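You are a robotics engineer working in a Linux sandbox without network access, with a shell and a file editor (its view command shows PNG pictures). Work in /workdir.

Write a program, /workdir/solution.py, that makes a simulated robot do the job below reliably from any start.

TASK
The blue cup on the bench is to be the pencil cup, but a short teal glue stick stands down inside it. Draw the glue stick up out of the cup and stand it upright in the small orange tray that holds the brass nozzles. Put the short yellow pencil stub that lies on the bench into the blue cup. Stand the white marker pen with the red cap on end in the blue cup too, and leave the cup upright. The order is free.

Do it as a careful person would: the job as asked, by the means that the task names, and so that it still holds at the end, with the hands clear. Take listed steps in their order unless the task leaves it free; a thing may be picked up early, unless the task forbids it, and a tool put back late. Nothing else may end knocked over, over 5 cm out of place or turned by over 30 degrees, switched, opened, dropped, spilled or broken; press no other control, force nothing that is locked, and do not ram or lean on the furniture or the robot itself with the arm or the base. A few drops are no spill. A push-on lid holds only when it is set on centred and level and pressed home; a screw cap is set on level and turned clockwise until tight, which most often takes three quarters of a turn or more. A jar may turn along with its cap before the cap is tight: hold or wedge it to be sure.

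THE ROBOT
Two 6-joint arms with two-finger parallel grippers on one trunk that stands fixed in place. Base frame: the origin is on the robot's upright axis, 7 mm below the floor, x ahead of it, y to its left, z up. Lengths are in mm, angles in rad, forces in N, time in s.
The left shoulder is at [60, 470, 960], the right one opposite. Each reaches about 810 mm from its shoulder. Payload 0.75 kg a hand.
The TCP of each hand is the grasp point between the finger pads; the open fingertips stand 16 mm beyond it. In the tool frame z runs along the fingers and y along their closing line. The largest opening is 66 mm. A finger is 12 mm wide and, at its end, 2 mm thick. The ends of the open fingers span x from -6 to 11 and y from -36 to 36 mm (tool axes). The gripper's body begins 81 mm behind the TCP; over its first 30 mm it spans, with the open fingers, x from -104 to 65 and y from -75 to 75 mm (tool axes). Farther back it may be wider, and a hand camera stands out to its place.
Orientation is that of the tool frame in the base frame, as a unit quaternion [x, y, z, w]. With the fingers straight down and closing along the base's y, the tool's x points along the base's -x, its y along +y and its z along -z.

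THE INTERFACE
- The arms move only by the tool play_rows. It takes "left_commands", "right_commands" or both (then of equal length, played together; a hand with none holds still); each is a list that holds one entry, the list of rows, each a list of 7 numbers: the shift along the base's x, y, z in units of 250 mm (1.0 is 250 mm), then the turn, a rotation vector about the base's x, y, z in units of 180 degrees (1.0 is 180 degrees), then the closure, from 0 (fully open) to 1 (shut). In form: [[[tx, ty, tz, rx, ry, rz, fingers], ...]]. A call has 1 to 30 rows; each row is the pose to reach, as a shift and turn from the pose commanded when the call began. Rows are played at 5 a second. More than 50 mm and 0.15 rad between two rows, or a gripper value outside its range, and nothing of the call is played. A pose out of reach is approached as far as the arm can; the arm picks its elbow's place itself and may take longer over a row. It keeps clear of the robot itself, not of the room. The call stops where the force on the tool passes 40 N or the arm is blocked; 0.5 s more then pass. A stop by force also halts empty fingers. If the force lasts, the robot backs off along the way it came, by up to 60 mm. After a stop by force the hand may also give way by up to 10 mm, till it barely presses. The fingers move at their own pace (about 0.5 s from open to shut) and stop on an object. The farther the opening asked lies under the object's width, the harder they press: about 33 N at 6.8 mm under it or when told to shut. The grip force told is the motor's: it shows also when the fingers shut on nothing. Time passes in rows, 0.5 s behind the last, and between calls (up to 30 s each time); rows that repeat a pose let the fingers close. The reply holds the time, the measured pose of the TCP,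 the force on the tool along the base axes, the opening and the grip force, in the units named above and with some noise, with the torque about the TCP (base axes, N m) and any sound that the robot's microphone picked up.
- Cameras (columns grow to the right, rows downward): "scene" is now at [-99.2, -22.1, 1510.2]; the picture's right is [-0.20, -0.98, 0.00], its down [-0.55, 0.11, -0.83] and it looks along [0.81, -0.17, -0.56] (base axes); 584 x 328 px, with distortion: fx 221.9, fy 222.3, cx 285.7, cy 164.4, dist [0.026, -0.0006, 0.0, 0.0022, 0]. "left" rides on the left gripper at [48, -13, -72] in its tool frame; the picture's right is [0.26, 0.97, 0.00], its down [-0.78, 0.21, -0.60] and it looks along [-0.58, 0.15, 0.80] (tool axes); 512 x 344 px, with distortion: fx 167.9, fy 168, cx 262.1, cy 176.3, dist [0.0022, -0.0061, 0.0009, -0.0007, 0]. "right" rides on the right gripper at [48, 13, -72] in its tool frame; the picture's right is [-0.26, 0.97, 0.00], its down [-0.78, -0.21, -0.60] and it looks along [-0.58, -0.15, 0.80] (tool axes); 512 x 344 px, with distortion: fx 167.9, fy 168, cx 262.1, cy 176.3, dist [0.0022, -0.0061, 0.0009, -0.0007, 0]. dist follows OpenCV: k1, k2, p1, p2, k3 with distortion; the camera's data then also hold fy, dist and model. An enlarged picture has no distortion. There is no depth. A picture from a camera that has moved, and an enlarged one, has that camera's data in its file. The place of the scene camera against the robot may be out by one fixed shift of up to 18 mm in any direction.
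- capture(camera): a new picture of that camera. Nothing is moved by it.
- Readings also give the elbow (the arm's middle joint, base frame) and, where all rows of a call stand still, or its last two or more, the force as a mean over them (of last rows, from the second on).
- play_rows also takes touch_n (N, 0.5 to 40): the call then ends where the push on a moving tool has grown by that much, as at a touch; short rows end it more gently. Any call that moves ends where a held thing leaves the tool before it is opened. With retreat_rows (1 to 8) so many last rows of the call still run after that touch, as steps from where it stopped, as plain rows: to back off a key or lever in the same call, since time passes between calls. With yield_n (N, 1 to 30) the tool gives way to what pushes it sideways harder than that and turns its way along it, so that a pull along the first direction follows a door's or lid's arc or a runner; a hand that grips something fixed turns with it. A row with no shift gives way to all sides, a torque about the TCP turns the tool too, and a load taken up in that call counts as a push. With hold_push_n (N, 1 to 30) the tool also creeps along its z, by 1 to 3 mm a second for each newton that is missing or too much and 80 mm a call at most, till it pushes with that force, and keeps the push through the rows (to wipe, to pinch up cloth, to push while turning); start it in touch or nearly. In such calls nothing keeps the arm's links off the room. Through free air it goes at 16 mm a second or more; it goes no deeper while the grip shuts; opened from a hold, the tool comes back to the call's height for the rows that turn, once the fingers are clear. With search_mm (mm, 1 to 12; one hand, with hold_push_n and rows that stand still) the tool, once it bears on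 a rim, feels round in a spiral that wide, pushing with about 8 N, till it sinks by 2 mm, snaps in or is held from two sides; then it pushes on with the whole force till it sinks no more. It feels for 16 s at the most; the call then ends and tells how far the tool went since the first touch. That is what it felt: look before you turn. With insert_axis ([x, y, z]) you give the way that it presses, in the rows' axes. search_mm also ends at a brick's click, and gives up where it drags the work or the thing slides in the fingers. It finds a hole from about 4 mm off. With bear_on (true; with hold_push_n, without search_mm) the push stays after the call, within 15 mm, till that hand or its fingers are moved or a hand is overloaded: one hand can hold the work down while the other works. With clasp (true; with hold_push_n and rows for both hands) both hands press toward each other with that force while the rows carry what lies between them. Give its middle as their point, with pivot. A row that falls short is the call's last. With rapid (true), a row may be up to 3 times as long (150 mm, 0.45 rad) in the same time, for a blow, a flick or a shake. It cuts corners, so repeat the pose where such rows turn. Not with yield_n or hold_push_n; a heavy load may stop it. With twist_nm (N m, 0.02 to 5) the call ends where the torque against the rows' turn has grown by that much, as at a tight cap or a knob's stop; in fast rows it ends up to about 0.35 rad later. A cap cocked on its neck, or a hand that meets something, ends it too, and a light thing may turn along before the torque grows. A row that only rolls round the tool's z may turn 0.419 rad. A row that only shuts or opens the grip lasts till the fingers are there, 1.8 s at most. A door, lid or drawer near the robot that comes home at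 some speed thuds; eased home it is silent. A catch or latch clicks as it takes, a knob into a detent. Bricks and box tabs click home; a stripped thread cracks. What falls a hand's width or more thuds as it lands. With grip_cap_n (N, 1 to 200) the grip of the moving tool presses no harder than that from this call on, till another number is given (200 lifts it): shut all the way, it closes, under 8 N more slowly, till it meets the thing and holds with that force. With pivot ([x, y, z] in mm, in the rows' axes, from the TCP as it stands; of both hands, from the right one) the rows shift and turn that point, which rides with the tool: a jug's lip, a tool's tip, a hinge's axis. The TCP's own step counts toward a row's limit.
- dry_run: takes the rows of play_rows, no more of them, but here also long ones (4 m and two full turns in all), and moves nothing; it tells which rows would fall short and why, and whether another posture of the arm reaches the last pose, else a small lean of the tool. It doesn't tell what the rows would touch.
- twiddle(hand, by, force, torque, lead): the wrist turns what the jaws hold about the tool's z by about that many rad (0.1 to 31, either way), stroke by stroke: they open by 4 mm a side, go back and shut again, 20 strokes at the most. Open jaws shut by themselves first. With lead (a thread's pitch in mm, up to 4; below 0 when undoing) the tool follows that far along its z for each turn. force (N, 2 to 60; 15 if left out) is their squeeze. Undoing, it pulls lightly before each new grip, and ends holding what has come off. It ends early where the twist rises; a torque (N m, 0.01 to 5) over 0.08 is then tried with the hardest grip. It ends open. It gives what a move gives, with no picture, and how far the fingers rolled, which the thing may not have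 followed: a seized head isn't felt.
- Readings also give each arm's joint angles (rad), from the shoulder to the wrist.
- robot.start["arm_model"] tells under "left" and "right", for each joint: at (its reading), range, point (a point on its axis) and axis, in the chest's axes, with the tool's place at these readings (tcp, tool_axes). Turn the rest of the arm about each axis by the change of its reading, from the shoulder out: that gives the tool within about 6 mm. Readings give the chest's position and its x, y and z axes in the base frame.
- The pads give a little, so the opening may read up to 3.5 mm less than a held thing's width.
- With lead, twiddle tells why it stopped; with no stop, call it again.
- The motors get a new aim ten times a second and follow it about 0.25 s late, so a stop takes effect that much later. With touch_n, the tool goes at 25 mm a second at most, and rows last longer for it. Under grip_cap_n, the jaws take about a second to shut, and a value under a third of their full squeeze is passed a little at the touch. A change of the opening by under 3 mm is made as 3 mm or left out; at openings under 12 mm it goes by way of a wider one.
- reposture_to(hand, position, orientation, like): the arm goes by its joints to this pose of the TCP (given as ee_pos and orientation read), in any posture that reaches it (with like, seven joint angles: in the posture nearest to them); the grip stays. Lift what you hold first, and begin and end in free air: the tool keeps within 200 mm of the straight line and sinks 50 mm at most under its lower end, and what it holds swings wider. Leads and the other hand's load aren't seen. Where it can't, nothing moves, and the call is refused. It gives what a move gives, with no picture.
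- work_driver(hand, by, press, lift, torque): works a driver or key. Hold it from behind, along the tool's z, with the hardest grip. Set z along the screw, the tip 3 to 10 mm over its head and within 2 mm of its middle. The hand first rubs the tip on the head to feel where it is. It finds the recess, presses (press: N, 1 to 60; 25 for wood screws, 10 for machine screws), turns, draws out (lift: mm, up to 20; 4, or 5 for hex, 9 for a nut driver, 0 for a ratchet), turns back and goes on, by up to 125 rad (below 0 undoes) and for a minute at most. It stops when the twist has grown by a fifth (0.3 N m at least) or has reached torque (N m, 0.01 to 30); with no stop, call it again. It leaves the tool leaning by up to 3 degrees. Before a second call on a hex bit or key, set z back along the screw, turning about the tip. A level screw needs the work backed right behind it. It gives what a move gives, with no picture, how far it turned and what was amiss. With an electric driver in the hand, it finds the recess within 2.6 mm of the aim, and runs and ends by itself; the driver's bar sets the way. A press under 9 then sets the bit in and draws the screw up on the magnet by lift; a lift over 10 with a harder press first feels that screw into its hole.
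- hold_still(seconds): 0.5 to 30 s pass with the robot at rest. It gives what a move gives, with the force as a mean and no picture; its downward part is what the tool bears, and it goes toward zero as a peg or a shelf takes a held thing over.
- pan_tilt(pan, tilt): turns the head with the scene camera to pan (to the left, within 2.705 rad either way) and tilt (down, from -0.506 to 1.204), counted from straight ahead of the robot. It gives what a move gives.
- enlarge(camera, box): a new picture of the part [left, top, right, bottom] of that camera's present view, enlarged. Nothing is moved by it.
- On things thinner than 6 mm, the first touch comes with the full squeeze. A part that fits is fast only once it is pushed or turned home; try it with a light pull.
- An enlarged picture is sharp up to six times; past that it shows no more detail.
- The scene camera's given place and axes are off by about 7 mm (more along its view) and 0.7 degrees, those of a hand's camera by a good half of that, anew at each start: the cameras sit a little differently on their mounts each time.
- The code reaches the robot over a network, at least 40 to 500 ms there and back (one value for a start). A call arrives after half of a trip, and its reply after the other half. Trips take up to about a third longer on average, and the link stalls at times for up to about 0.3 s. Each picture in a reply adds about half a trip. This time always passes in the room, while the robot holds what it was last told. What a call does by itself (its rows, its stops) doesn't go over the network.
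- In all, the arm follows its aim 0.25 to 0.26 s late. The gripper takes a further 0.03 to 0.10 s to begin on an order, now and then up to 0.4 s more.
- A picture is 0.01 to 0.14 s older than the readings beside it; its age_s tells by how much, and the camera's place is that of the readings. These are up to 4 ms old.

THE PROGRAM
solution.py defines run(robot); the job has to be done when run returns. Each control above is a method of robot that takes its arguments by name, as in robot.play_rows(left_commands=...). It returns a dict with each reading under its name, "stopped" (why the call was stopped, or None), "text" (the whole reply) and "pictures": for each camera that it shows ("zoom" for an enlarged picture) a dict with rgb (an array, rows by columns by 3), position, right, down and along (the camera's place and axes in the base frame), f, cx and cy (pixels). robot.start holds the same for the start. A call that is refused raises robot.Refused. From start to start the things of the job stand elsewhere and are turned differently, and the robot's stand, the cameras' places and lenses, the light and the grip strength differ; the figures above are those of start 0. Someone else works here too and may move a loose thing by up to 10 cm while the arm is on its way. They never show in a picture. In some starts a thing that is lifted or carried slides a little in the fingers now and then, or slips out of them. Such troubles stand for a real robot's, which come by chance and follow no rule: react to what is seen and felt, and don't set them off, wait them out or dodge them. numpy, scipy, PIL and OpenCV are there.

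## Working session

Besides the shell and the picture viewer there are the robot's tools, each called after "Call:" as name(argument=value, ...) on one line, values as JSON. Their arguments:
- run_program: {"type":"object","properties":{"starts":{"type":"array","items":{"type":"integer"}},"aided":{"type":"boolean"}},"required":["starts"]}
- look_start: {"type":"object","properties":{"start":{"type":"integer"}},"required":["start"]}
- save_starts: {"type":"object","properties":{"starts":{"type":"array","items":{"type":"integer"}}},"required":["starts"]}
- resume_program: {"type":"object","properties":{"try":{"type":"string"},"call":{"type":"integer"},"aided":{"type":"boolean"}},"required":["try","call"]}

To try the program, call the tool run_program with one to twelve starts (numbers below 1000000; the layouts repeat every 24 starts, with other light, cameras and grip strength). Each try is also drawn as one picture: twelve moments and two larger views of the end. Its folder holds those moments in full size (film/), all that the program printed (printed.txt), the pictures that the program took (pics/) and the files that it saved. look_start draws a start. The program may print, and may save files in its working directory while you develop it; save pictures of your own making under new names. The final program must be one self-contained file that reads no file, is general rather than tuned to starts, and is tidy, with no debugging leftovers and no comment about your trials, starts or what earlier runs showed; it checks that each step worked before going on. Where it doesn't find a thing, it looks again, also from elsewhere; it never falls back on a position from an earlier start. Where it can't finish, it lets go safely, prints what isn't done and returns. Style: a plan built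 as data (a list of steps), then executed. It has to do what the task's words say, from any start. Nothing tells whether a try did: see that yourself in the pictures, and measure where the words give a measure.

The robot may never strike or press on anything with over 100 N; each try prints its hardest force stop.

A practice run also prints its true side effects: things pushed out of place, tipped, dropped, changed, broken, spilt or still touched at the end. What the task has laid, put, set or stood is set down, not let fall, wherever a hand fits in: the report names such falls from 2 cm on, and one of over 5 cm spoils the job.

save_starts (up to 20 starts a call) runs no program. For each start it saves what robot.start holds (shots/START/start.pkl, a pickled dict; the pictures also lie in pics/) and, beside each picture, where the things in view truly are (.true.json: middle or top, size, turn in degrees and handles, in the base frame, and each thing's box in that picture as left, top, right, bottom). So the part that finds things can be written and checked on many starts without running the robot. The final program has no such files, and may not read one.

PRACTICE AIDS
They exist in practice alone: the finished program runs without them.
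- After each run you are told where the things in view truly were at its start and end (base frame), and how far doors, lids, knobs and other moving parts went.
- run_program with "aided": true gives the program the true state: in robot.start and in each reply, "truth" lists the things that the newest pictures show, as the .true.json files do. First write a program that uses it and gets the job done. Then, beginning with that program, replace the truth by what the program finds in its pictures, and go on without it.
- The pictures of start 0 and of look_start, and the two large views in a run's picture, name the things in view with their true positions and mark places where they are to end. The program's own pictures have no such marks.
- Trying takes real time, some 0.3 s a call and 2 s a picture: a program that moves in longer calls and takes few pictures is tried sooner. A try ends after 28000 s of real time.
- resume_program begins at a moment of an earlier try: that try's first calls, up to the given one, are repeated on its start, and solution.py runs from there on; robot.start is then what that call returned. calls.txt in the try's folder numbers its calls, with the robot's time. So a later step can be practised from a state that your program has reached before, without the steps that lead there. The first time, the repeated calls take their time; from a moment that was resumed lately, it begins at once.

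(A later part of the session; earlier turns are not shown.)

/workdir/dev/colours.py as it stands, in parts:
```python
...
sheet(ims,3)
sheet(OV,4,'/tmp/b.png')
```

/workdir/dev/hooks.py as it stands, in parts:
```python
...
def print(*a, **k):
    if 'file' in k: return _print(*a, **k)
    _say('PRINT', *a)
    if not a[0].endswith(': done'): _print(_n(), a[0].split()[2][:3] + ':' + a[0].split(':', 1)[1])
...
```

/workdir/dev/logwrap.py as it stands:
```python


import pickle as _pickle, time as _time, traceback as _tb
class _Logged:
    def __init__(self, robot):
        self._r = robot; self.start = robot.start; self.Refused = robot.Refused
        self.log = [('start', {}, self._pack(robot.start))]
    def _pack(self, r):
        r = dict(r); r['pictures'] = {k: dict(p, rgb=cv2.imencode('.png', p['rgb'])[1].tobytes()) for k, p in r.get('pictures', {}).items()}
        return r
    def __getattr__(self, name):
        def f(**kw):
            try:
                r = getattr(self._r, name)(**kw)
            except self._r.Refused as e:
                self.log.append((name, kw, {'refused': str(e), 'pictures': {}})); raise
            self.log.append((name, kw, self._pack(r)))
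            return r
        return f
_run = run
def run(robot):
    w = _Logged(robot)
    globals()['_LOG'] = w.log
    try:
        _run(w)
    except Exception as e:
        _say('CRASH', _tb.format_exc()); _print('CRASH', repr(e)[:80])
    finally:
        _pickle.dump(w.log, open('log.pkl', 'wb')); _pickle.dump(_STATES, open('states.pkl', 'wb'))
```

View /tmp/a.png

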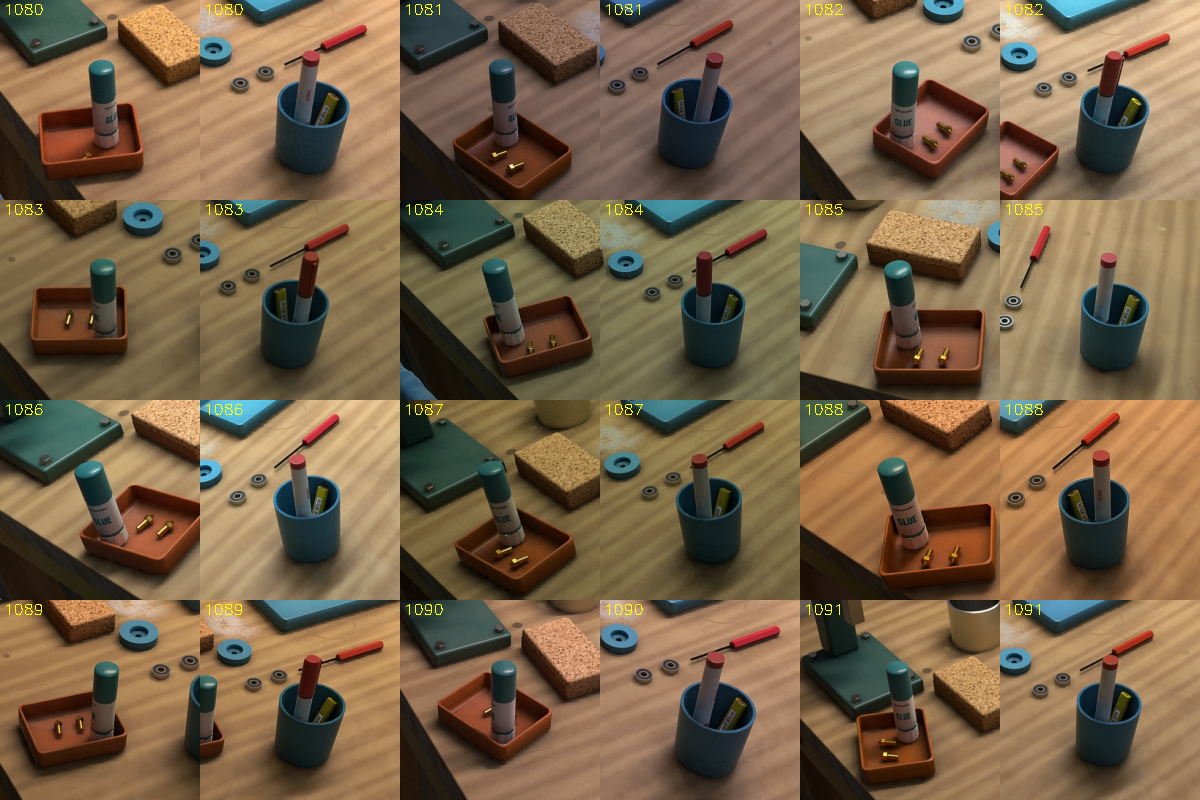

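```bash
cd /workdir && cat runs/039_start1080/calls.txt | sed -n 30,100p | tr '\n' ';'; echo; ls runs/039_start1080/pics | grep png | tr '\n' ' '; ls runs/039_start1080/film; cat dev/pp.py
```

```text
30 27.7 s enlarge;31 28.2 s enlarge;32 28.7 s enlarge;33 31.3 s play_rows;34 36.3 s play_rows;35 38.2 s play_rows;36 38.4 s enlarge;37 38.8 s capture;38 41.2 s play_rows;39 41.4 s enlarge;40 41.8 s enlarge;41 44.0 s play_rows;42 44.2 s enlarge;43 44.6 s enlarge;44 46.5 s play_rows;45 48.0 s play_rows;46 49.3 s play_rows;47 50.8 s play_rows;48 54.7 s play_rows;49 59.1 s play_rows;50 59.3 s enlarge;51 59.7 s capture;52 62.7 s play_rows;53 62.9 s enlarge;54 63.3 s enlarge;55 65.4 s play_rows;56 66.9 s play_rows;57 68.2 s play_rows;58 69.5 s play_rows;59 71.3 s play_rows;60 71.5 s enlarge;61 72.0 s enlarge;62 75.2 s play_rows;63 80.1 s play_rows;64 81.0 s play_rows;65 81.2 s enlarge;66 81.8 s enlarge;67 82.1 s enlarge;68 87.3 s play_rows;69 88.5 s play_rows;70 88.7 s enlarge;71 89.1 s capture;72 94.5 s play_rows;73 98.8 s play_rows;74 99.0 s enlarge;75 99.4 s enlarge;76 101.0 s play_rows;77 102.7 s play_rows;78 102.8 s enlarge;79 103.2 s enlarge;80 104.8 s play_rows;81 106.7 s play_rows;82 108.4 s play_rows;83 109.7 s play_rows;84 112.5 s play_rows;85 113.8 s play_rows;86 116.1 s play_rows;87 119.0 s play_rows;88 124.0 s play_rows;89 124.9 s play_rows;90 125.1 s enlarge;91 125.6 s enlarge;92 125.9 s enlarge;93 126.3 s enlarge;94 129.2 s play_rows;95 134.2 s play_rows;96 138.3 s play_rows;97 138.5 s enlarge;98 138.9 s capture;99 141.4 s play_rows;100 141.7 s enlarge;
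000_left.png 000_right.png 000_scene.png 006_left.png 008_left.png 011_left.png 013_right.png 015_right.png 018_right.png 019_scene.png 020_zoom.png 021_zoom.png 022_scene.png 023_zoom.png 024_zoom.png 025_zoom.png 026_zoom.png 027_scene.png 028_zoom.png 029_zoom.png 030_zoom.png 031_zoom.png 032_zoom.png 033_zoom.png 034_zoom.png 035_zoom.png 041_zoom.png 042_left.png 044_zoom.png 045_zoom.png 048_zoom.png 049_zoom.png 058_zoom.png 059_left.png 062_zoom.png 063_zoom.png 070_zoom.png 071_zoom.png 077_zoom.png 078_zoom.png 079_zoom.png 083_zoom.png 084_left.png 088_zoom.png 089_zoom.png 093_zoom.png 094_zoom.png 108_zoom.png 109_zoom.png 111_zoom.png 112_zoom.png 117_zoom.png 118_left.png 121_zoom.png 122_zoom.png 124_zoom.png 125_zoom.png 138_zoom.png 139_left.png 141_zoom.png 142_zoom.png 146_zoom.png 147_zoom.png 158_zoom.png 159_zoom.png 160_zoom.png 161_zoom.png 166_zoom.png 167_right.png 169_zoom.png 170_zoom.png 172_zoom.png 173_zoom.png 185_zoom.png 186_right.png 188_zoom.png 189_zoom.png 193_zoom.png 194_zoom.png 206_zoom.png 207_zoom.png 208_zoom.png 210_zoom.png 211_zoom.png 212_zoom.png 00_0s.png
01_20s.png
02_31s.png
03_49s.png
04_68s.png
05_87s.png
06_112s.png
07_134s.png
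08_162s.png
09_192s.png
10_241s.png
11_270s.png
import sys,glob,cv2,numpy as np
d=sorted(glob.glob(f'/workdir/runs/*{sys.argv[1]}'))[-1]; tiles=[]
for n in sys.argv[2:]:
    f=glob.glob(f'{d}/pics/{int(n):03d}_*.png')[0]; im=cv2.resize(cv2.imread(f),(360,220),interpolation=cv2.INTER_AREA)
    cv2.putText(im,f.split('/')[-1][:-4],(3,14),0,.5,(0,255,255),1); tiles.append(im)
while len(tiles)%4: tiles.append(0*tiles[0])
cv2.imwrite('/tmp/a.png',np.vstack([np.hstack(tiles[i:i+4]) for i in range(0,len(tiles),4)]))
```

View /workdir/runs/039_start1080/film.png

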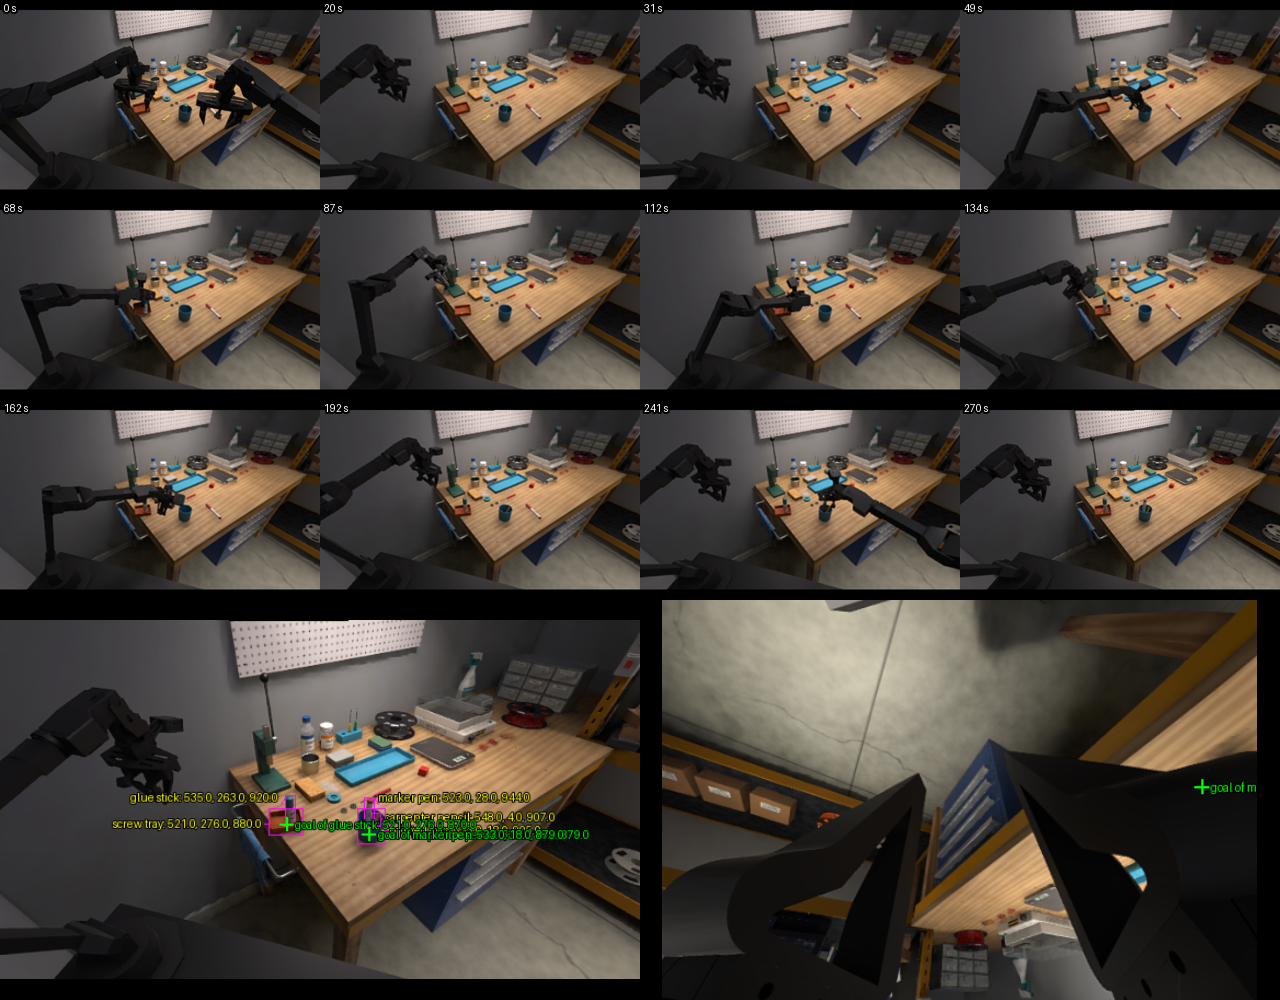

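```bash
cd /workdir && python3 - <<'E'
import glob,cv2,numpy as np,json
d='runs/039_start1080'
t=[]
for n in (33,58,59,62,63,70,71,77,78,79,88,89):
    f=glob.glob(f'{d}/pics/{n:03d}_*.png')[0]; im=cv2.imread(f); print(f,im.shape)
    im=cv2.resize(im,(480,300),interpolation=cv2.INTER_AREA); cv2.putText(im,f.split('/')[-1][:-4],(3,14),0,.5,(0,255,255),1); t.append(im)
cv2.imwrite('/tmp/a.png',np.vstack([np.hstack(t[i:i+3]) for i in range(0,12,3)]))
im=cv2.imread(d+'/film/04_68s.png'); print(im.shape)
h,w=im.shape[:2]
c=im[int(h*.35):int(h*.7),int(w*.3):int(w*.62)]
cv2.imwrite('/tmp/b.png',cv2.resize(c,None,fx=5,fy=5,interpolation=cv2.INTER_CUBIC))
E
```

```text
runs/039_start1080/pics/033_zoom.png (327, 584, 3)
runs/039_start1080/pics/058_zoom.png (327, 584, 3)
runs/039_start1080/pics/059_left.png (344, 512, 3)
runs/039_start1080/pics/062_zoom.png (327, 584, 3)
runs/039_start1080/pics/063_zoom.png (346, 512, 3)
runs/039_start1080/pics/070_zoom.png (327, 584, 3)
runs/039_start1080/pics/071_zoom.png (346, 512, 3)
runs/039_start1080/pics/077_zoom.png (327, 584, 3)
runs/039_start1080/pics/078_zoom.png (327, 584, 3)
runs/039_start1080/pics/079_zoom.png (327, 584, 3)
runs/039_start1080/pics/088_zoom.png (327, 584, 3)
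runs/039_start1080/pics/089_zoom.png (346, 512, 3)
(400, 640, 3)
```

View /tmp/a.png

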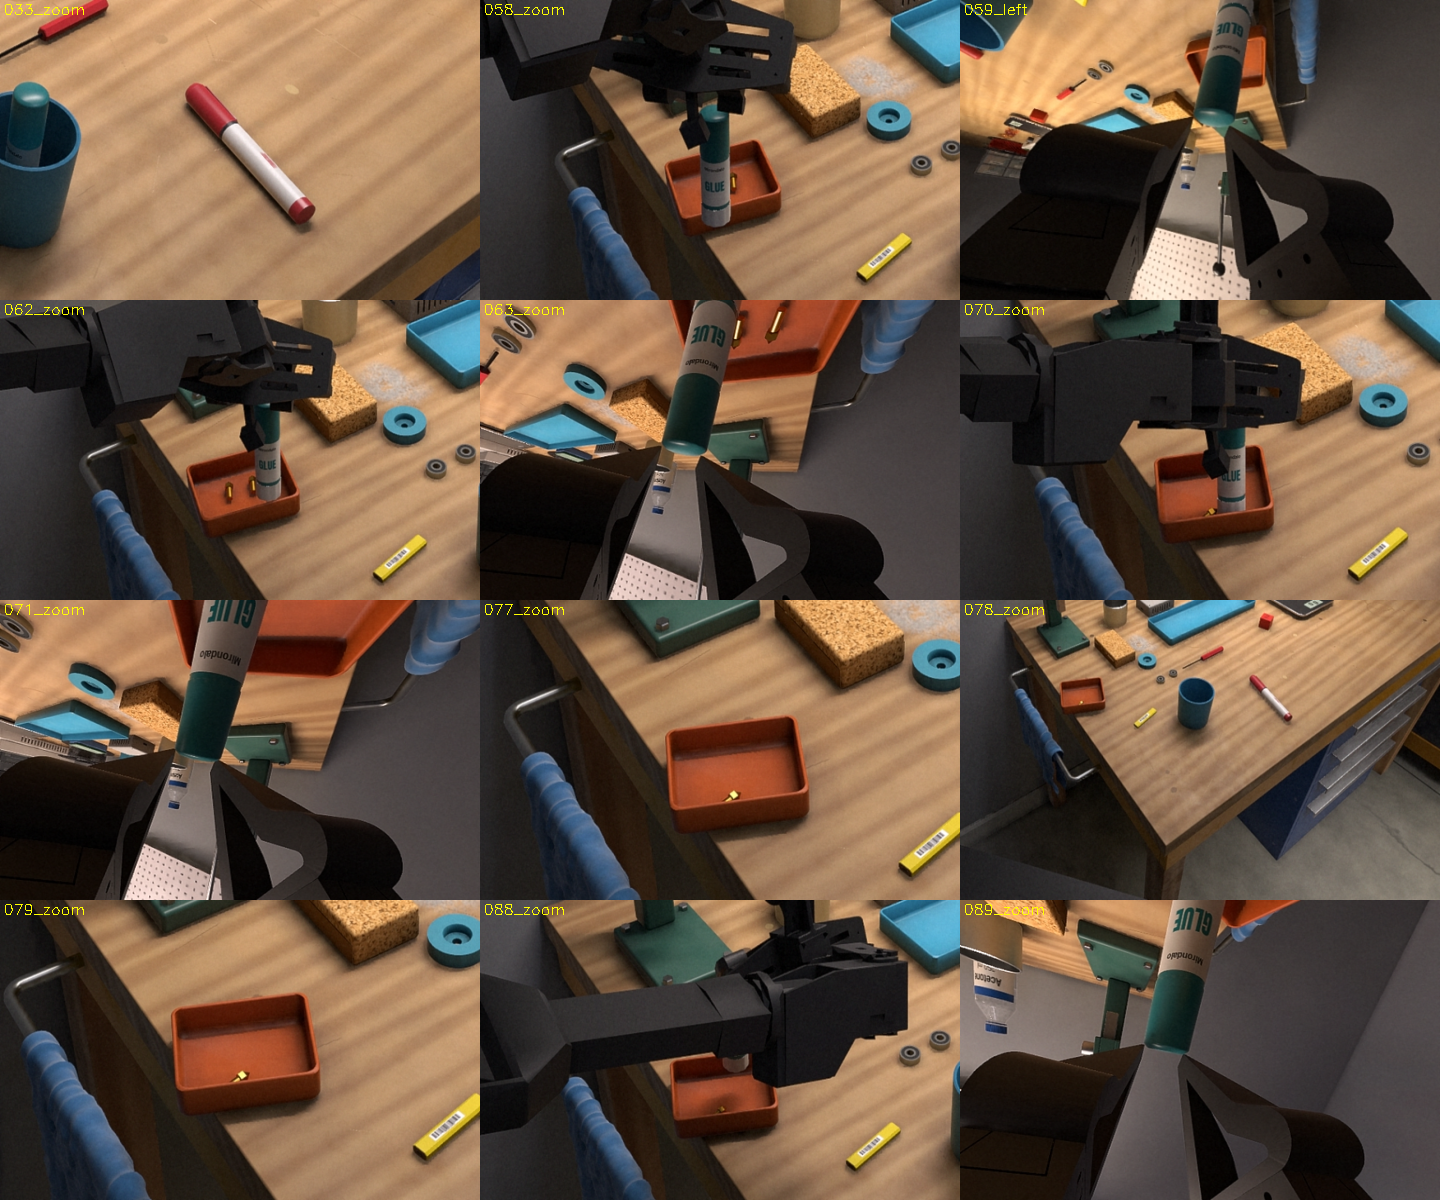

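View /tmp/b.png

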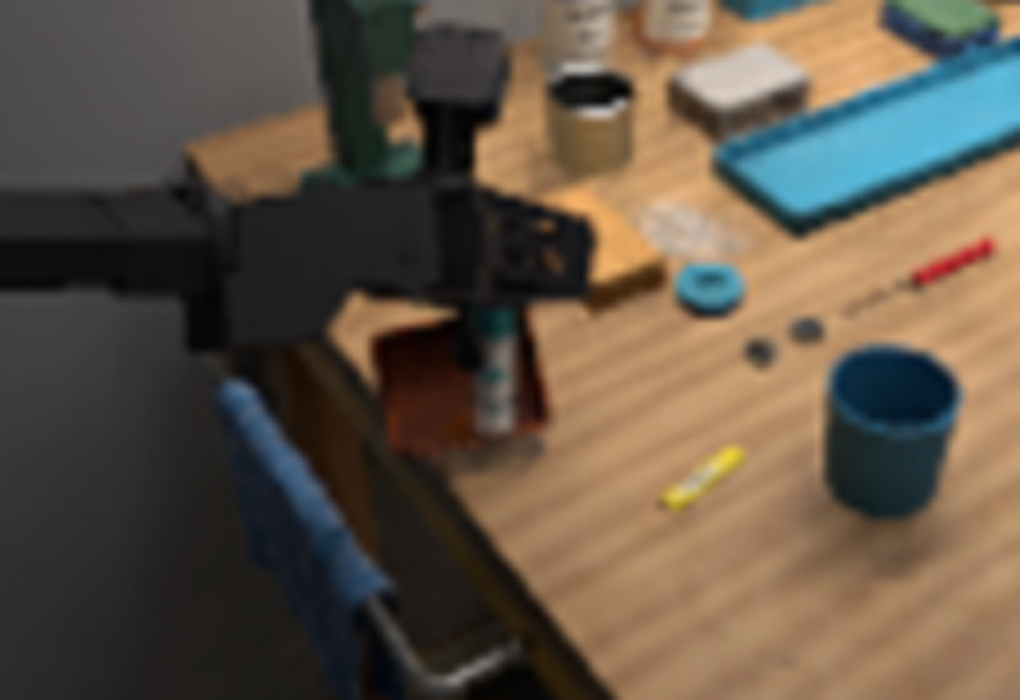

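```bash
cd /workdir && wc -l parts/* && cat build.sh && cat parts/h*
```

```text
  142 parts/a_geometry.py
  140 parts/b_things.py
  160 parts/c_vision.py
  357 parts/d_world.py
  207 parts/e_arm.py
  233 parts/f_eyes.py
  162 parts/g_grasp.py
  296 parts/h_job.py
 1697 total
#!/bin/bash
# ./build.sh -> final solution.py ; ./build.sh dev [dev/scen_x.py] -> with logging and overlays (and a test scenario)
cd /workdir
if [ "$1" = dev ]; then cat parts/[a-z]_*.py dev/draw.py dev/hooks.py $2 dev/logwrap.py > solution.py; else cat parts/[a-z]_*.py > solution.py; fi
cat parts/[a-z]_*.py dev/draw.py > dev/sol.py
python3 -c "import ast;ast.parse(open('solution.py').read())" && wc -l solution.py


# --------------------------------------------------------------------------------------------------------- job

@dataclass(frozen=True)
class Step:
    """Bring a rod into a vessel."""
    aim: str
    rod: Rod
    vessel: Thing
    spots: Callable    # where it may be let go
    lean: float        # how far it may lean in the end

    @property
    def sticks_out(self):
        return self.rod.length > self.vessel.length


PLAN = [
    Step("stand the glue stick in the tray", GLUE, TRAY, standing, lean=0.1),
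    Step("put the pencil stub into the cup", PENCIL, CUP, leaning, lean=np.pi / 2),
    Step("stand the marker pen in the cup", MARKER, CUP, nearly_standing, lean=0.35),
]


class Job:
    ATTEMPTS = 8

    def __init__(self, robot):
        self.robot, self.world = robot, World(robot.start)
        self.eyes = Eyes(robot, self.world)
        self.arms = [Arm(robot, self.world, side) for side in SIDES]
        self.taken_from = None    # the pose of the rod that was grasped last
        self.done = set()
        self.setbacks = (Trouble, robot.Refused)

    def holder(self, rod):
        return next((arm for arm in self.arms if arm.load is rod), None)

    def park(self, bearing=0.1, but=None):
        for arm in self.arms:
            if arm is not but:
                arm.park(bearing)

    def turn_head(self, pan, tilt):
        self.robot.pan_tilt(pan=float(pan), tilt=float(tilt))
        self.world.belief.loosen("scene", 0.5 * np.array(SCENE_ERROR))
        self.eyes.wide("scene")

    def peer_into(self, vessel):
        """Bring a free hand's camera over a vessel. Returns its arm."""
        world = self.world
        leans = spins(24)[:, None] @ frame(turn_y(np.pi - np.array([0.3, 0.55, 0.8])))
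        tools = (shift(world.pose(vessel)[:3, 3] + 175 * UP) @ leans[:, :, None] @ spins(18)).reshape(-1, 4, 4)
        choices = []
        for arm in self.arms:
            aside = norm((tools @ world.mounts[arm.side] - tools)[:, :2, 3])
            costs = awkwardness(arm, tools) + (aside / 25) ** 2 + 1e3 * (arm.load is not None)
            choices.append((costs.min(), arm, tools[costs.argmin()]))
        _, arm, tool = min(choices, key=lambda choice: choice[0])
        self.park(but=arm)
        arm.grip(FULL_OPENING)
        arm.travel_to(tool)
        return arm

    def vantages(self):
        """Set up one way of looking after another, and yield the camera for it."""
        self.park()
        yield "scene"
        for vessel in VESSELS:
            if vessel in self.world.berths:
                arm = self.peer_into(vessel)
                self.world.observe(self.eyes.wide(arm.side))
                yield arm.side
        self.park(bearing=0.8)
        yield "scene"
        self.park()
        for pan in (0.7, -0.7, 0.0):
            self.turn_head(pan, 0.8)
            yield "scene"

    def find(self, thing):
        if not any(self.eyes.seek(camera, thing) for camera in self.vantages()):
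            raise Missing(f"the {thing.name} is nowhere to be seen")

    def survey(self, rods):
        """Learn how the hands' cameras sit, and find the press and the things."""
        start = self.robot.start
        self.park()
        for arm in self.arms:
            shots = [(start["pictures"][arm.side], start[arm.side + "_grip_width"])]
            for opening in (FULL_OPENING, 48, 30):
                arm.grip(opening)
                shots.append((self.robot.capture(camera=arm.side)["pictures"][arm.side], arm.opening))
            self.eyes.gauge_mount(arm.side, shots)
        self.find(CUP)
        self.eyes.spot_press()
        for thing in (TRAY, *rods):
            with suppress(Missing):
                self.find(thing)

    @staticmethod
    def straddle(arm, rod, tool):
        """Bring the fingertips down to the bench on both sides of a lying rod.

        The lower finger of a rolled hand meets the bench early and slides toward the rod, so it is given more room,
        and the hand sinks in stages as the fingers narrow.
        """
        roll = tool[2, 1]
        aim = tool @ shift([0, -7 * roll, 0])
        arm.grip(2 * rod.half_y + 12)
        arm.settle(backed(tool, 5 + 12 * abs(roll)))
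        arm.touch_down(aim)
        for play in (6, 2)[:int(abs(roll) / 0.25)]:
            arm.grip(2 * rod.half_y + play)
            arm.touch_down(aim)

    def pick(self, rod, grasp):
        """Take a rod up, and look again and again on the way to it."""
        world, arm = self.world, grasp.arm
        source, berth = world.vessel_of(rod), world.berths[rod]

        def goal(back=0):
            tool = backed(world.pose(rod) @ grasp.hold, back)
            return eased(arm, tool, tool[:3, 3], max(back - 5, 0) / 150)

        def check(arrived=False):
            self.eyes.watch(arm.side, rod, arrived=arrived)
            if world.berths[rod] is not berth or grasp.crowding(rod) + awkwardness(arm, goal()[None]) > grasp.cost + 15:
                raise Trouble(f"the {rod.name} needs another grasp")

        self.park(but=arm)
        arm.grip(grasp.opening)
        far = goal(70)
        arm.travel_to(lookout(arm, raised(far, max(world.bench() + 120 - far[2, 3], 0)), rod))
        check(arrived=True)
        arm.travel_to(goal(60))
        check()
        arm.line(goal(25))
        check()
        arm.settle(goal(15), within=2)
        if lies(world.pose(rod)):
            self.straddle(arm, rod, goal())
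        else:
            arm.settle(goal())
        arm.grip(0)
        if not 2 * rod.half_y - 4 < arm.opening < 2 * rod.half_y + 5:
            raise Trouble(f"the fingers didn't close on the {rod.name}")
        world.grasped(rod, arm.side)
        self.taken_from = world.pose(rod)
        height = 25 + (source.length if source else 0)
        arm.line(eased(arm, raised(arm.tool, height), world.pose(rod)[:3, 3] + height * UP, height / 500), pace=8)

    def place(self, step, arm):
        """Set the held rod down in the step's vessel, let go and draw back."""
        world, rod, vessel = self.world, step.rod, step.vessel
        end = max(rod.ends(), key=lambda end: norm((inv(arm.tool) @ world.pose(rod) @ end)[:3, 3]))

        def hold():
            return inv(world.pose(rod) @ end) @ arm.tool

        def goal(height):
            foot = raised(world.pose(vessel) @ spot, height)
            return eased(arm, foot @ hold(), foot[:3, 3], max(height - 15, 0) / 350)

        def choose_spot():
            cost, best = best_release(arm, rod, hold(), vessel, step.spots(world, rod, vessel))
            if cost > WORST_COST + 20:
                self.put_back()
                raise Trouble(f"the hand can't bring the {rod.name} into the {vessel.name}")
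            return best

        spot, rim = choose_spot(), vessel.length - vessel.floor
        self.park(but=arm)
        arm.travel_to(lookout(arm, goal(95), vessel))
        views = self.eyes.watch(arm.side, vessel, rod, arrived=True)
        for earlier in self.done:
            if earlier.vessel is vessel and earlier.rod not in world.berths:
                self.eyes.seek_in(views, earlier.rod, vessel)
        spot = choose_spot()
        arm.travel_to(goal(rim + 15))
        self.eyes.watch(arm.side, vessel, rod)
        arm.settle(goal(rim + 8), within=2.5)
        arm.line(goal(12), pace=7)
        self.eyes.watch(arm.side, *((vessel, rod) if step.sticks_out else (vessel,)))
        if norm((goal(12) - arm.tool)[:2, 3]) > 8:
            raise Trouble(f"the {rod.name} is off its spot")
        arm.settle(goal(6))
        arm.touch_down(goal(0))
        if arm.tool[2, 3] > goal(7)[2, 3]:
            world.berths[vessel].add_clutter(spot[None, :3, 3])
            raise Trouble(f"the {rod.name} doesn't reach the floor of the {vessel.name}")
        self.let_go(arm, pivot=end[2, 3], roomy=step.sticks_out)

    def let_go(self, arm, pivot=0.0, roomy=False):
        """Ease the fingers off the held rod, wider where there is room, and take the hand away."""
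        world, rod = self.world, arm.load
        world.put(rod, world.pose(rod), LEANING, partial(world.tool, arm.side), pivot=pivot)
        for play in (RELEASE_PLAY, 3 * RELEASE_PLAY)[:1 + roomy]:
            arm.grip(2 * rod.half_y + play)
        arm.line(backed(arm.tool, 25), pace=5)
        arm.park()

    def set_down(self, arm, pose):
        rod = arm.load
        tool = pose @ inv(self.world.pose(rod)) @ arm.tool
        arm.travel_to(eased(arm, raised(tool, 85), pose[:3, 3] + 85 * UP, 0.2))
        arm.line(raised(tool, 5), pace=7)
        arm.touch_down(tool)
        self.let_go(arm)
        self.world.forget(rod)

    def put_back(self):
        """Set a rod that is still in a hand down where it was taken."""
        for arm in self.arms:
            if arm.load is not None:
                self.set_down(arm, self.taken_from)

    def lay_in_the_open(self, rod, vessel):
        """Move a rod that can't go straight from where it is into its vessel to an open patch of the bench."""
        world = self.world
        self.park()
        rings = lying(world, rod, vessel, *self.eyes.clearings(world.pose(vessel)[:3, 3]))
        grasp = best_grasp(self.arms, rod, ways_to_shift(rod), vessel, rings)
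        if grasp is None:
            raise Trouble(f"no hand gets at the {rod.name}")
        self.pick(rod, grasp)
        _, spot = best_release(grasp.arm, rod, inv(world.pose(rod)) @ grasp.arm.tool, vessel, rings)
        self.set_down(grasp.arm, world.pose(vessel) @ spot)

    def recover(self):
        self.world.doubt()
        for arm in self.arms:
            if arm.load is None and arm.closure > 0.9:
                arm.grip(arm.opening + RELEASE_PLAY)
            arm.withdraw()

    def verify(self, step):
        """Find a step's vessel and rod, and tell whether the step holds."""
        self.find(step.vessel)
        if self.holder(step.rod):
            return False
        self.find(step.rod)
        lean = min(tilt_of(self.world.pose(step.rod) @ end) for end in step.rod.ends())
        return self.world.vessel_of(step.rod) is step.vessel and lean <= step.lean

    def attempt(self, step):
        rod, vessel = step.rod, step.vessel
        if not self.holder(rod):
            self.put_back()
            grasp = best_grasp(self.arms, rod, ways_to_upend(rod), vessel, step.spots(self.world, rod, vessel))
            if grasp is None:
                self.lay_in_the_open(rod, vessel)
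                return
            self.pick(rod, grasp)
        self.place(step, self.holder(rod))

    def carry_out(self, step):
        """Work at a step until it is seen to hold. Returns what is amiss, or None."""
        amiss = Trouble("it wasn't seen to hold")
        for attempts_left in range(self.ATTEMPTS, -1, -1):
            try:
                if self.verify(step):
                    self.done.add(step)
                    return None
                if attempts_left:
                    self.attempt(step)
            except self.setbacks as setback:
                amiss = setback
                print(f"{step.aim}: {setback}")
                with suppress(*self.setbacks):
                    self.recover()
                if isinstance(setback, Missing):
                    break
        with suppress(*self.setbacks):
            self.put_back()
        return amiss

    def execute(self, plan):
        """Do the steps, then see again to those whose rod stands out of its vessel and so may have been upset."""
        with suppress(*self.setbacks):
            self.survey([step.rod for step in plan])
        amiss = {step: self.carry_out(step) for step in plan}
        for step in plan:
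            if amiss[step] is None and step.sticks_out:
                amiss[step] = self.carry_out(step)
        with suppress(*self.setbacks):
            self.park()
        for step in plan:
            if step.vessel not in self.world.berths:
                amiss[step] = f"the {step.vessel.name} isn't seen standing"
            print(f"{step.aim}: " + ("done" if amiss[step] is None else f"NOT done, {amiss[step]}"))


def run(robot):
    Job(robot).execute(PLAN)
```

```bash
cd /workdir && cat parts/g*; ls dev
```

```text
# ---------------------------------------------------------------------------------------------------- grasping

RELEASE_PLAY = 8.0    # how much wider than a rod the fingers open to let it go
WORST_COST = 70.0     # of a grasp or a release that is still tried


def standing(world, rod, vessel, leans=(0.0,)):
    """Rings of poses on the roomiest spot of a vessel's floor, in the vessel's frame, and their costs."""
    feet = disc(60, 1.0) + vessel.floor * UP
    feet = feet[vessel.room(feet) > rod.half_y]
    others = [rod] + [thing for thing in world.berths if thing not in world.contents(vessel)]
    contents = world.distance(rod.spine(world.pose(vessel) @ shift(feet), 24), others).min(axis=1)
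    clutter = norm(feet[:, None, :2] - world.berths[vessel].clutter[:, :2]).min(axis=1, initial=1e3) - 2
    room = np.min([vessel.room(feet), contents, clutter], axis=0)
    ring = shift(feet[np.argmax(room - 0.03 * norm(feet))]) @ spins(36)
    return [(40 * abs(lean), ring @ frame(turn_y(lean), rod.half_x * abs(lean) * UP)) for lean in leans]


def nearly_standing(world, rod, vessel):
    return standing(world, rod, vessel, leans=(0.0, -0.12, 0.12, -0.25, 0.25))


def leaning(world, rod, vessel):
    """Rings of poses with the head just short of a cup's wall, which leave room for the marker, and their costs."""
    rings = []
    for (lean, cost), gap in product(((0.3, 0), (0.42, 1), (0.18, 5), (0.06, 10)), (0, 4, 8)):
        head = np.array([rod.length * np.sin(lean), 0, vessel.floor + rod.length * np.cos(lean)])
        foot = [vessel.room(head) - rod.half_x - 5, 0, vessel.floor + rod.half_x * np.sin(lean) + gap]
        rings.append((cost + gap, spins(36) @ frame(turn_y(lean), foot)))
    return rings


def lying(world, rod, vessel, points, room):
    """Rings of poses on the handiest open patch of the bench for each arm, in a vessel's frame, and their costs.

    A rod is easiest to take up again with its foot away from the shoulder.
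    """
    postures = spins(32) @ frame(turn_y(np.pi / 2), [-rod.length / 2, 0, rod.half_x])
    cramped = (shortfall(room - rod.length / 2, 35, 7)
               + shortfall(world.distance(points, [rod]) - rod.length / 2, 80, 20))
    rings = []
    for chain in world.chains.values():
        costs = cramped + ((norm(points - chain.shoulder) - 440) / 60) ** 2
        point = points[costs.argmin()]
        unhandy = 1 - postures[:, :3, 2] @ unit(chain.shoulder - point)
        rings.append((costs.min() + 12 * unhandy, inv(world.pose(vessel)) @ shift(point) @ postures))
    return rings


def awkwardness(arm, tools):
    """A cost of tool poses for a stretched elbow, a straight wrist, joints near their stops and the press."""
    q = arm.world.joints_for(arm.side, tools)
    margins = np.minimum(q - arm.chain.range[:, 0], arm.chain.range[:, 1] - q)
    return (shortfall(q[:, 2], 1.05, 0.2) + shortfall(q[:, 2], 0.6, 0.02) + shortfall(q[:, 4], 0.65, 0.12)
            + shortfall(margins, 0.3, 0.05).sum(axis=1) + 0.25 * q[:, 3] ** 2 + 0.05 * q[:, 5] ** 2
            + shortfall(arm.gap_to_press(q), 45, 8))


def eased(arm, tool, pivot, freedom):
    """A tool pose, tilted about a point by up to freedom where that is easier for the arm."""
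    tilts = disc(1, 0.125)
    tools = shift(pivot) @ frame(turn(freedom * tilts)) @ shift(-pivot) @ tool
    return tools[np.argmin(awkwardness(arm, tools) + 4 * norm(tilts))]


def lookout(arm, tool, thing):
    """An easy pose near a tool pose from which the hand's camera has a thing in view."""
    world = arm.world
    sways, tilts = (np.array(part) for part in zip(*product(disc(1, 1 / 3), repeat=2)))
    tools = frame(turn(0.45 * tilts) @ tool[:3, :3], tool[:3, 3] + 75 * sways)
    middle = apply(inv(tools @ world.mounts[arm.side]), thing.spine(world.pose(thing), 3)[1:2])[:, 0]
    off_centre = shortfall(unit(middle)[:, 2], np.cos(0.6), 0.03)
    return tools[np.argmin(awkwardness(arm, tools) + off_centre + 2 * norm(sways) + 3 * norm(tilts))]


def crowding(arm, tools, opening, rod):
    """A cost of tool poses at which the hand nears the bench or a thing other than the rod. A touch rules one out."""
    world, points = arm.world, arm.body(opening)
    swept, back = apply(tools, points), TIP[2] - points[:, 2]
    room = (world.distance(swept, [rod]) / np.interp(back, [0, 50, 100], [5, 7, 22])).min(axis=1)
    height = swept[:, back > 45, 2].min(axis=1) - world.bench()
    return shortfall(room, 1, 0.16) + shortfall(room, 0.35, 0.02) + shortfall(height, 27, 4)


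def best_release(arm, rod, hold, vessel, rings):
    """The cost and the pose of the best spot for a rod's end, given the tool's pose in that end's frame."""
    best = np.inf, None
    for base, spots in rings:
        if np.min(base) < best[0]:
            tools = arm.world.pose(vessel) @ spots @ hold
            costs = base + (awkwardness(arm, tools) + awkwardness(arm, raised(tools, 30))) / 2
            few = np.argsort(costs)[:9]
            gaps = arm.world.distance(rod.spine(arm.world.pose(vessel) @ spots[few], 12), [rod, vessel]).min(axis=1)
            costs = (costs[few] + crowding(arm, tools[few], 2 * rod.half_y + RELEASE_PLAY, rod)
                     + shortfall(gaps, rod.half_y, 0.7))
            best = min(best, (costs.min(), spots[few[costs.argmin()]]), key=lambda release: release[0])
    return best


@dataclass
class Grasp:
    cost: float
    arm: Arm = None
    hold: np.ndarray = None    # the tool's pose in the rod's frame
    opening: float = 0.0

    def crowding(self, rod):
        tool = self.arm.world.pose(rod) @ self.hold
        return crowding(self.arm, np.array([backed(tool, by) for by in (0, 20, 40, 60)]), self.opening, rod).max()


def ways_to_upend(rod):
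    """Ways (cost, end, grip, slant) to take a rod so that one of its ends can go down into a vessel."""
    slants = np.radians(np.arange(10, 76, 5))
    return [(cost + shortfall(grip, rod.grips[0], 11) + shortfall(slant, 0.7, 0.2), end, grip, slant)
            for (end, cost), grip, slant in product(zip(rod.ends(), rod.end_costs), rod.grips, slants)]


def ways_to_shift(rod):
    """Ways (cost, end, grip, slant) to take a rod anywhere along its length."""
    return [(4 * abs(slant), frame(), grip, slant)
            for grip, slant in product(np.linspace(10, rod.length - 10, 7), np.linspace(-1.2, 1.2, 17))]


def holds(rod, on_ground, grip, slant):
    """Tool poses all round a rod, in the frame of one of its ends, with their costs.

    The fingers point at that end by the angle slant, and take the rod by grip short of its other end. On a lying
    rod their tips come down to the bench. The hand's camera is best on the side to which they point.
    """
    if on_ground:
        shares = np.linspace(-1.4, 1.4, 15) if rod.round else np.linspace(-1, 1, 11)
        angles, costs = shares * (0.55 if rod.round else 0.2), 6 * shares ** 2 + 6 * shares ** 4
        depths = (rod.half_x - rod.half_y * np.abs(np.sin(angles))) / np.cos(angles) - 5 * abs(np.sin(slant))
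    else:
        angles = np.linspace(0, 2 * np.pi, 24 if rod.round else 2, endpoint=False)
        depths, costs = np.full(len(angles), 7.0), np.zeros(len(angles))
    tips = np.outer(depths, [1, 0, 0]) + (rod.length - grip) * UP
    for flip in (0, np.pi):
        poses = frame(turn_z(angles)) @ frame(turn_y(np.pi / 2 + slant) @ turn_z(flip), tips) @ shift(-TIP)
        yield poses, costs + 6 * (slant * np.cos(flip) < 0)


def best_grasp(arms, rod, ways, vessel, rings):
    """The grasp that is easiest both to take where the rod is and to let go of on one of the spots, or None."""
    pose, best = arms[0].world.pose(rod), Grasp(WORST_COST)
    lift = 25 if lies(pose) else 70
    for (base, end, grip, slant), arm in product(sorted(ways, key=lambda way: way[0]), arms):
        for poses, costs in holds(rod, lies(pose), grip, slant) if base < best.cost else ():
            tools = pose @ end @ poses
            costs += base + (awkwardness(arm, tools) + awkwardness(arm, raised(tools, lift))) / 2
            for index, (play, tightness) in product(np.argsort(costs)[:3], ((22, 0), (12, 2.5))):
                grasp = Grasp(costs[index] + tightness, arm, end @ poses[index], 2 * rod.half_y + play)
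                if grasp.cost < best.cost:
                    grasp.cost += grasp.crowding(rod)
                if grasp.cost < best.cost:
                    grasp.cost += best_release(arm, rod, poses[index], vessel, rings)[0]
                if grasp.cost < best.cost:
                    best = grasp
    return best if best.arm else None
alltest.py
band.py
band2.py
benchcases.pkl
benchcases.py
benchtest.py
cal1.pkl
cal1.py
cal2.py
cal3.pkl
cal3.py
calib_run.py
capcost.py
cleartest.py
collect.py
colours.py
costcmp.py
d.sh
draw.py
ed.py
ends.py
falsetest.py
findtest.py
fing.py
fing2.py
first.pkl
gluecases.py
gluetest.py
grips.py
head.py
heldtest.py
hooks.py
kin.py
layouts.pkl
layouts.py
leantest.py
logwrap.py
moves.py
movetest.py
neartest.py
notes.py
ov.py
plantest.py
pp.py
redtest.py
rel.py
replay.py
scen_drop.py
scen_grips.py
scen_lean.py
scen_relay.py
scen_repeat.py
score.py
shape_run.py
slips.py
smoke.py
sol.py
tr.py
tru.py
util.py
vis0.py
woodtest.py
```

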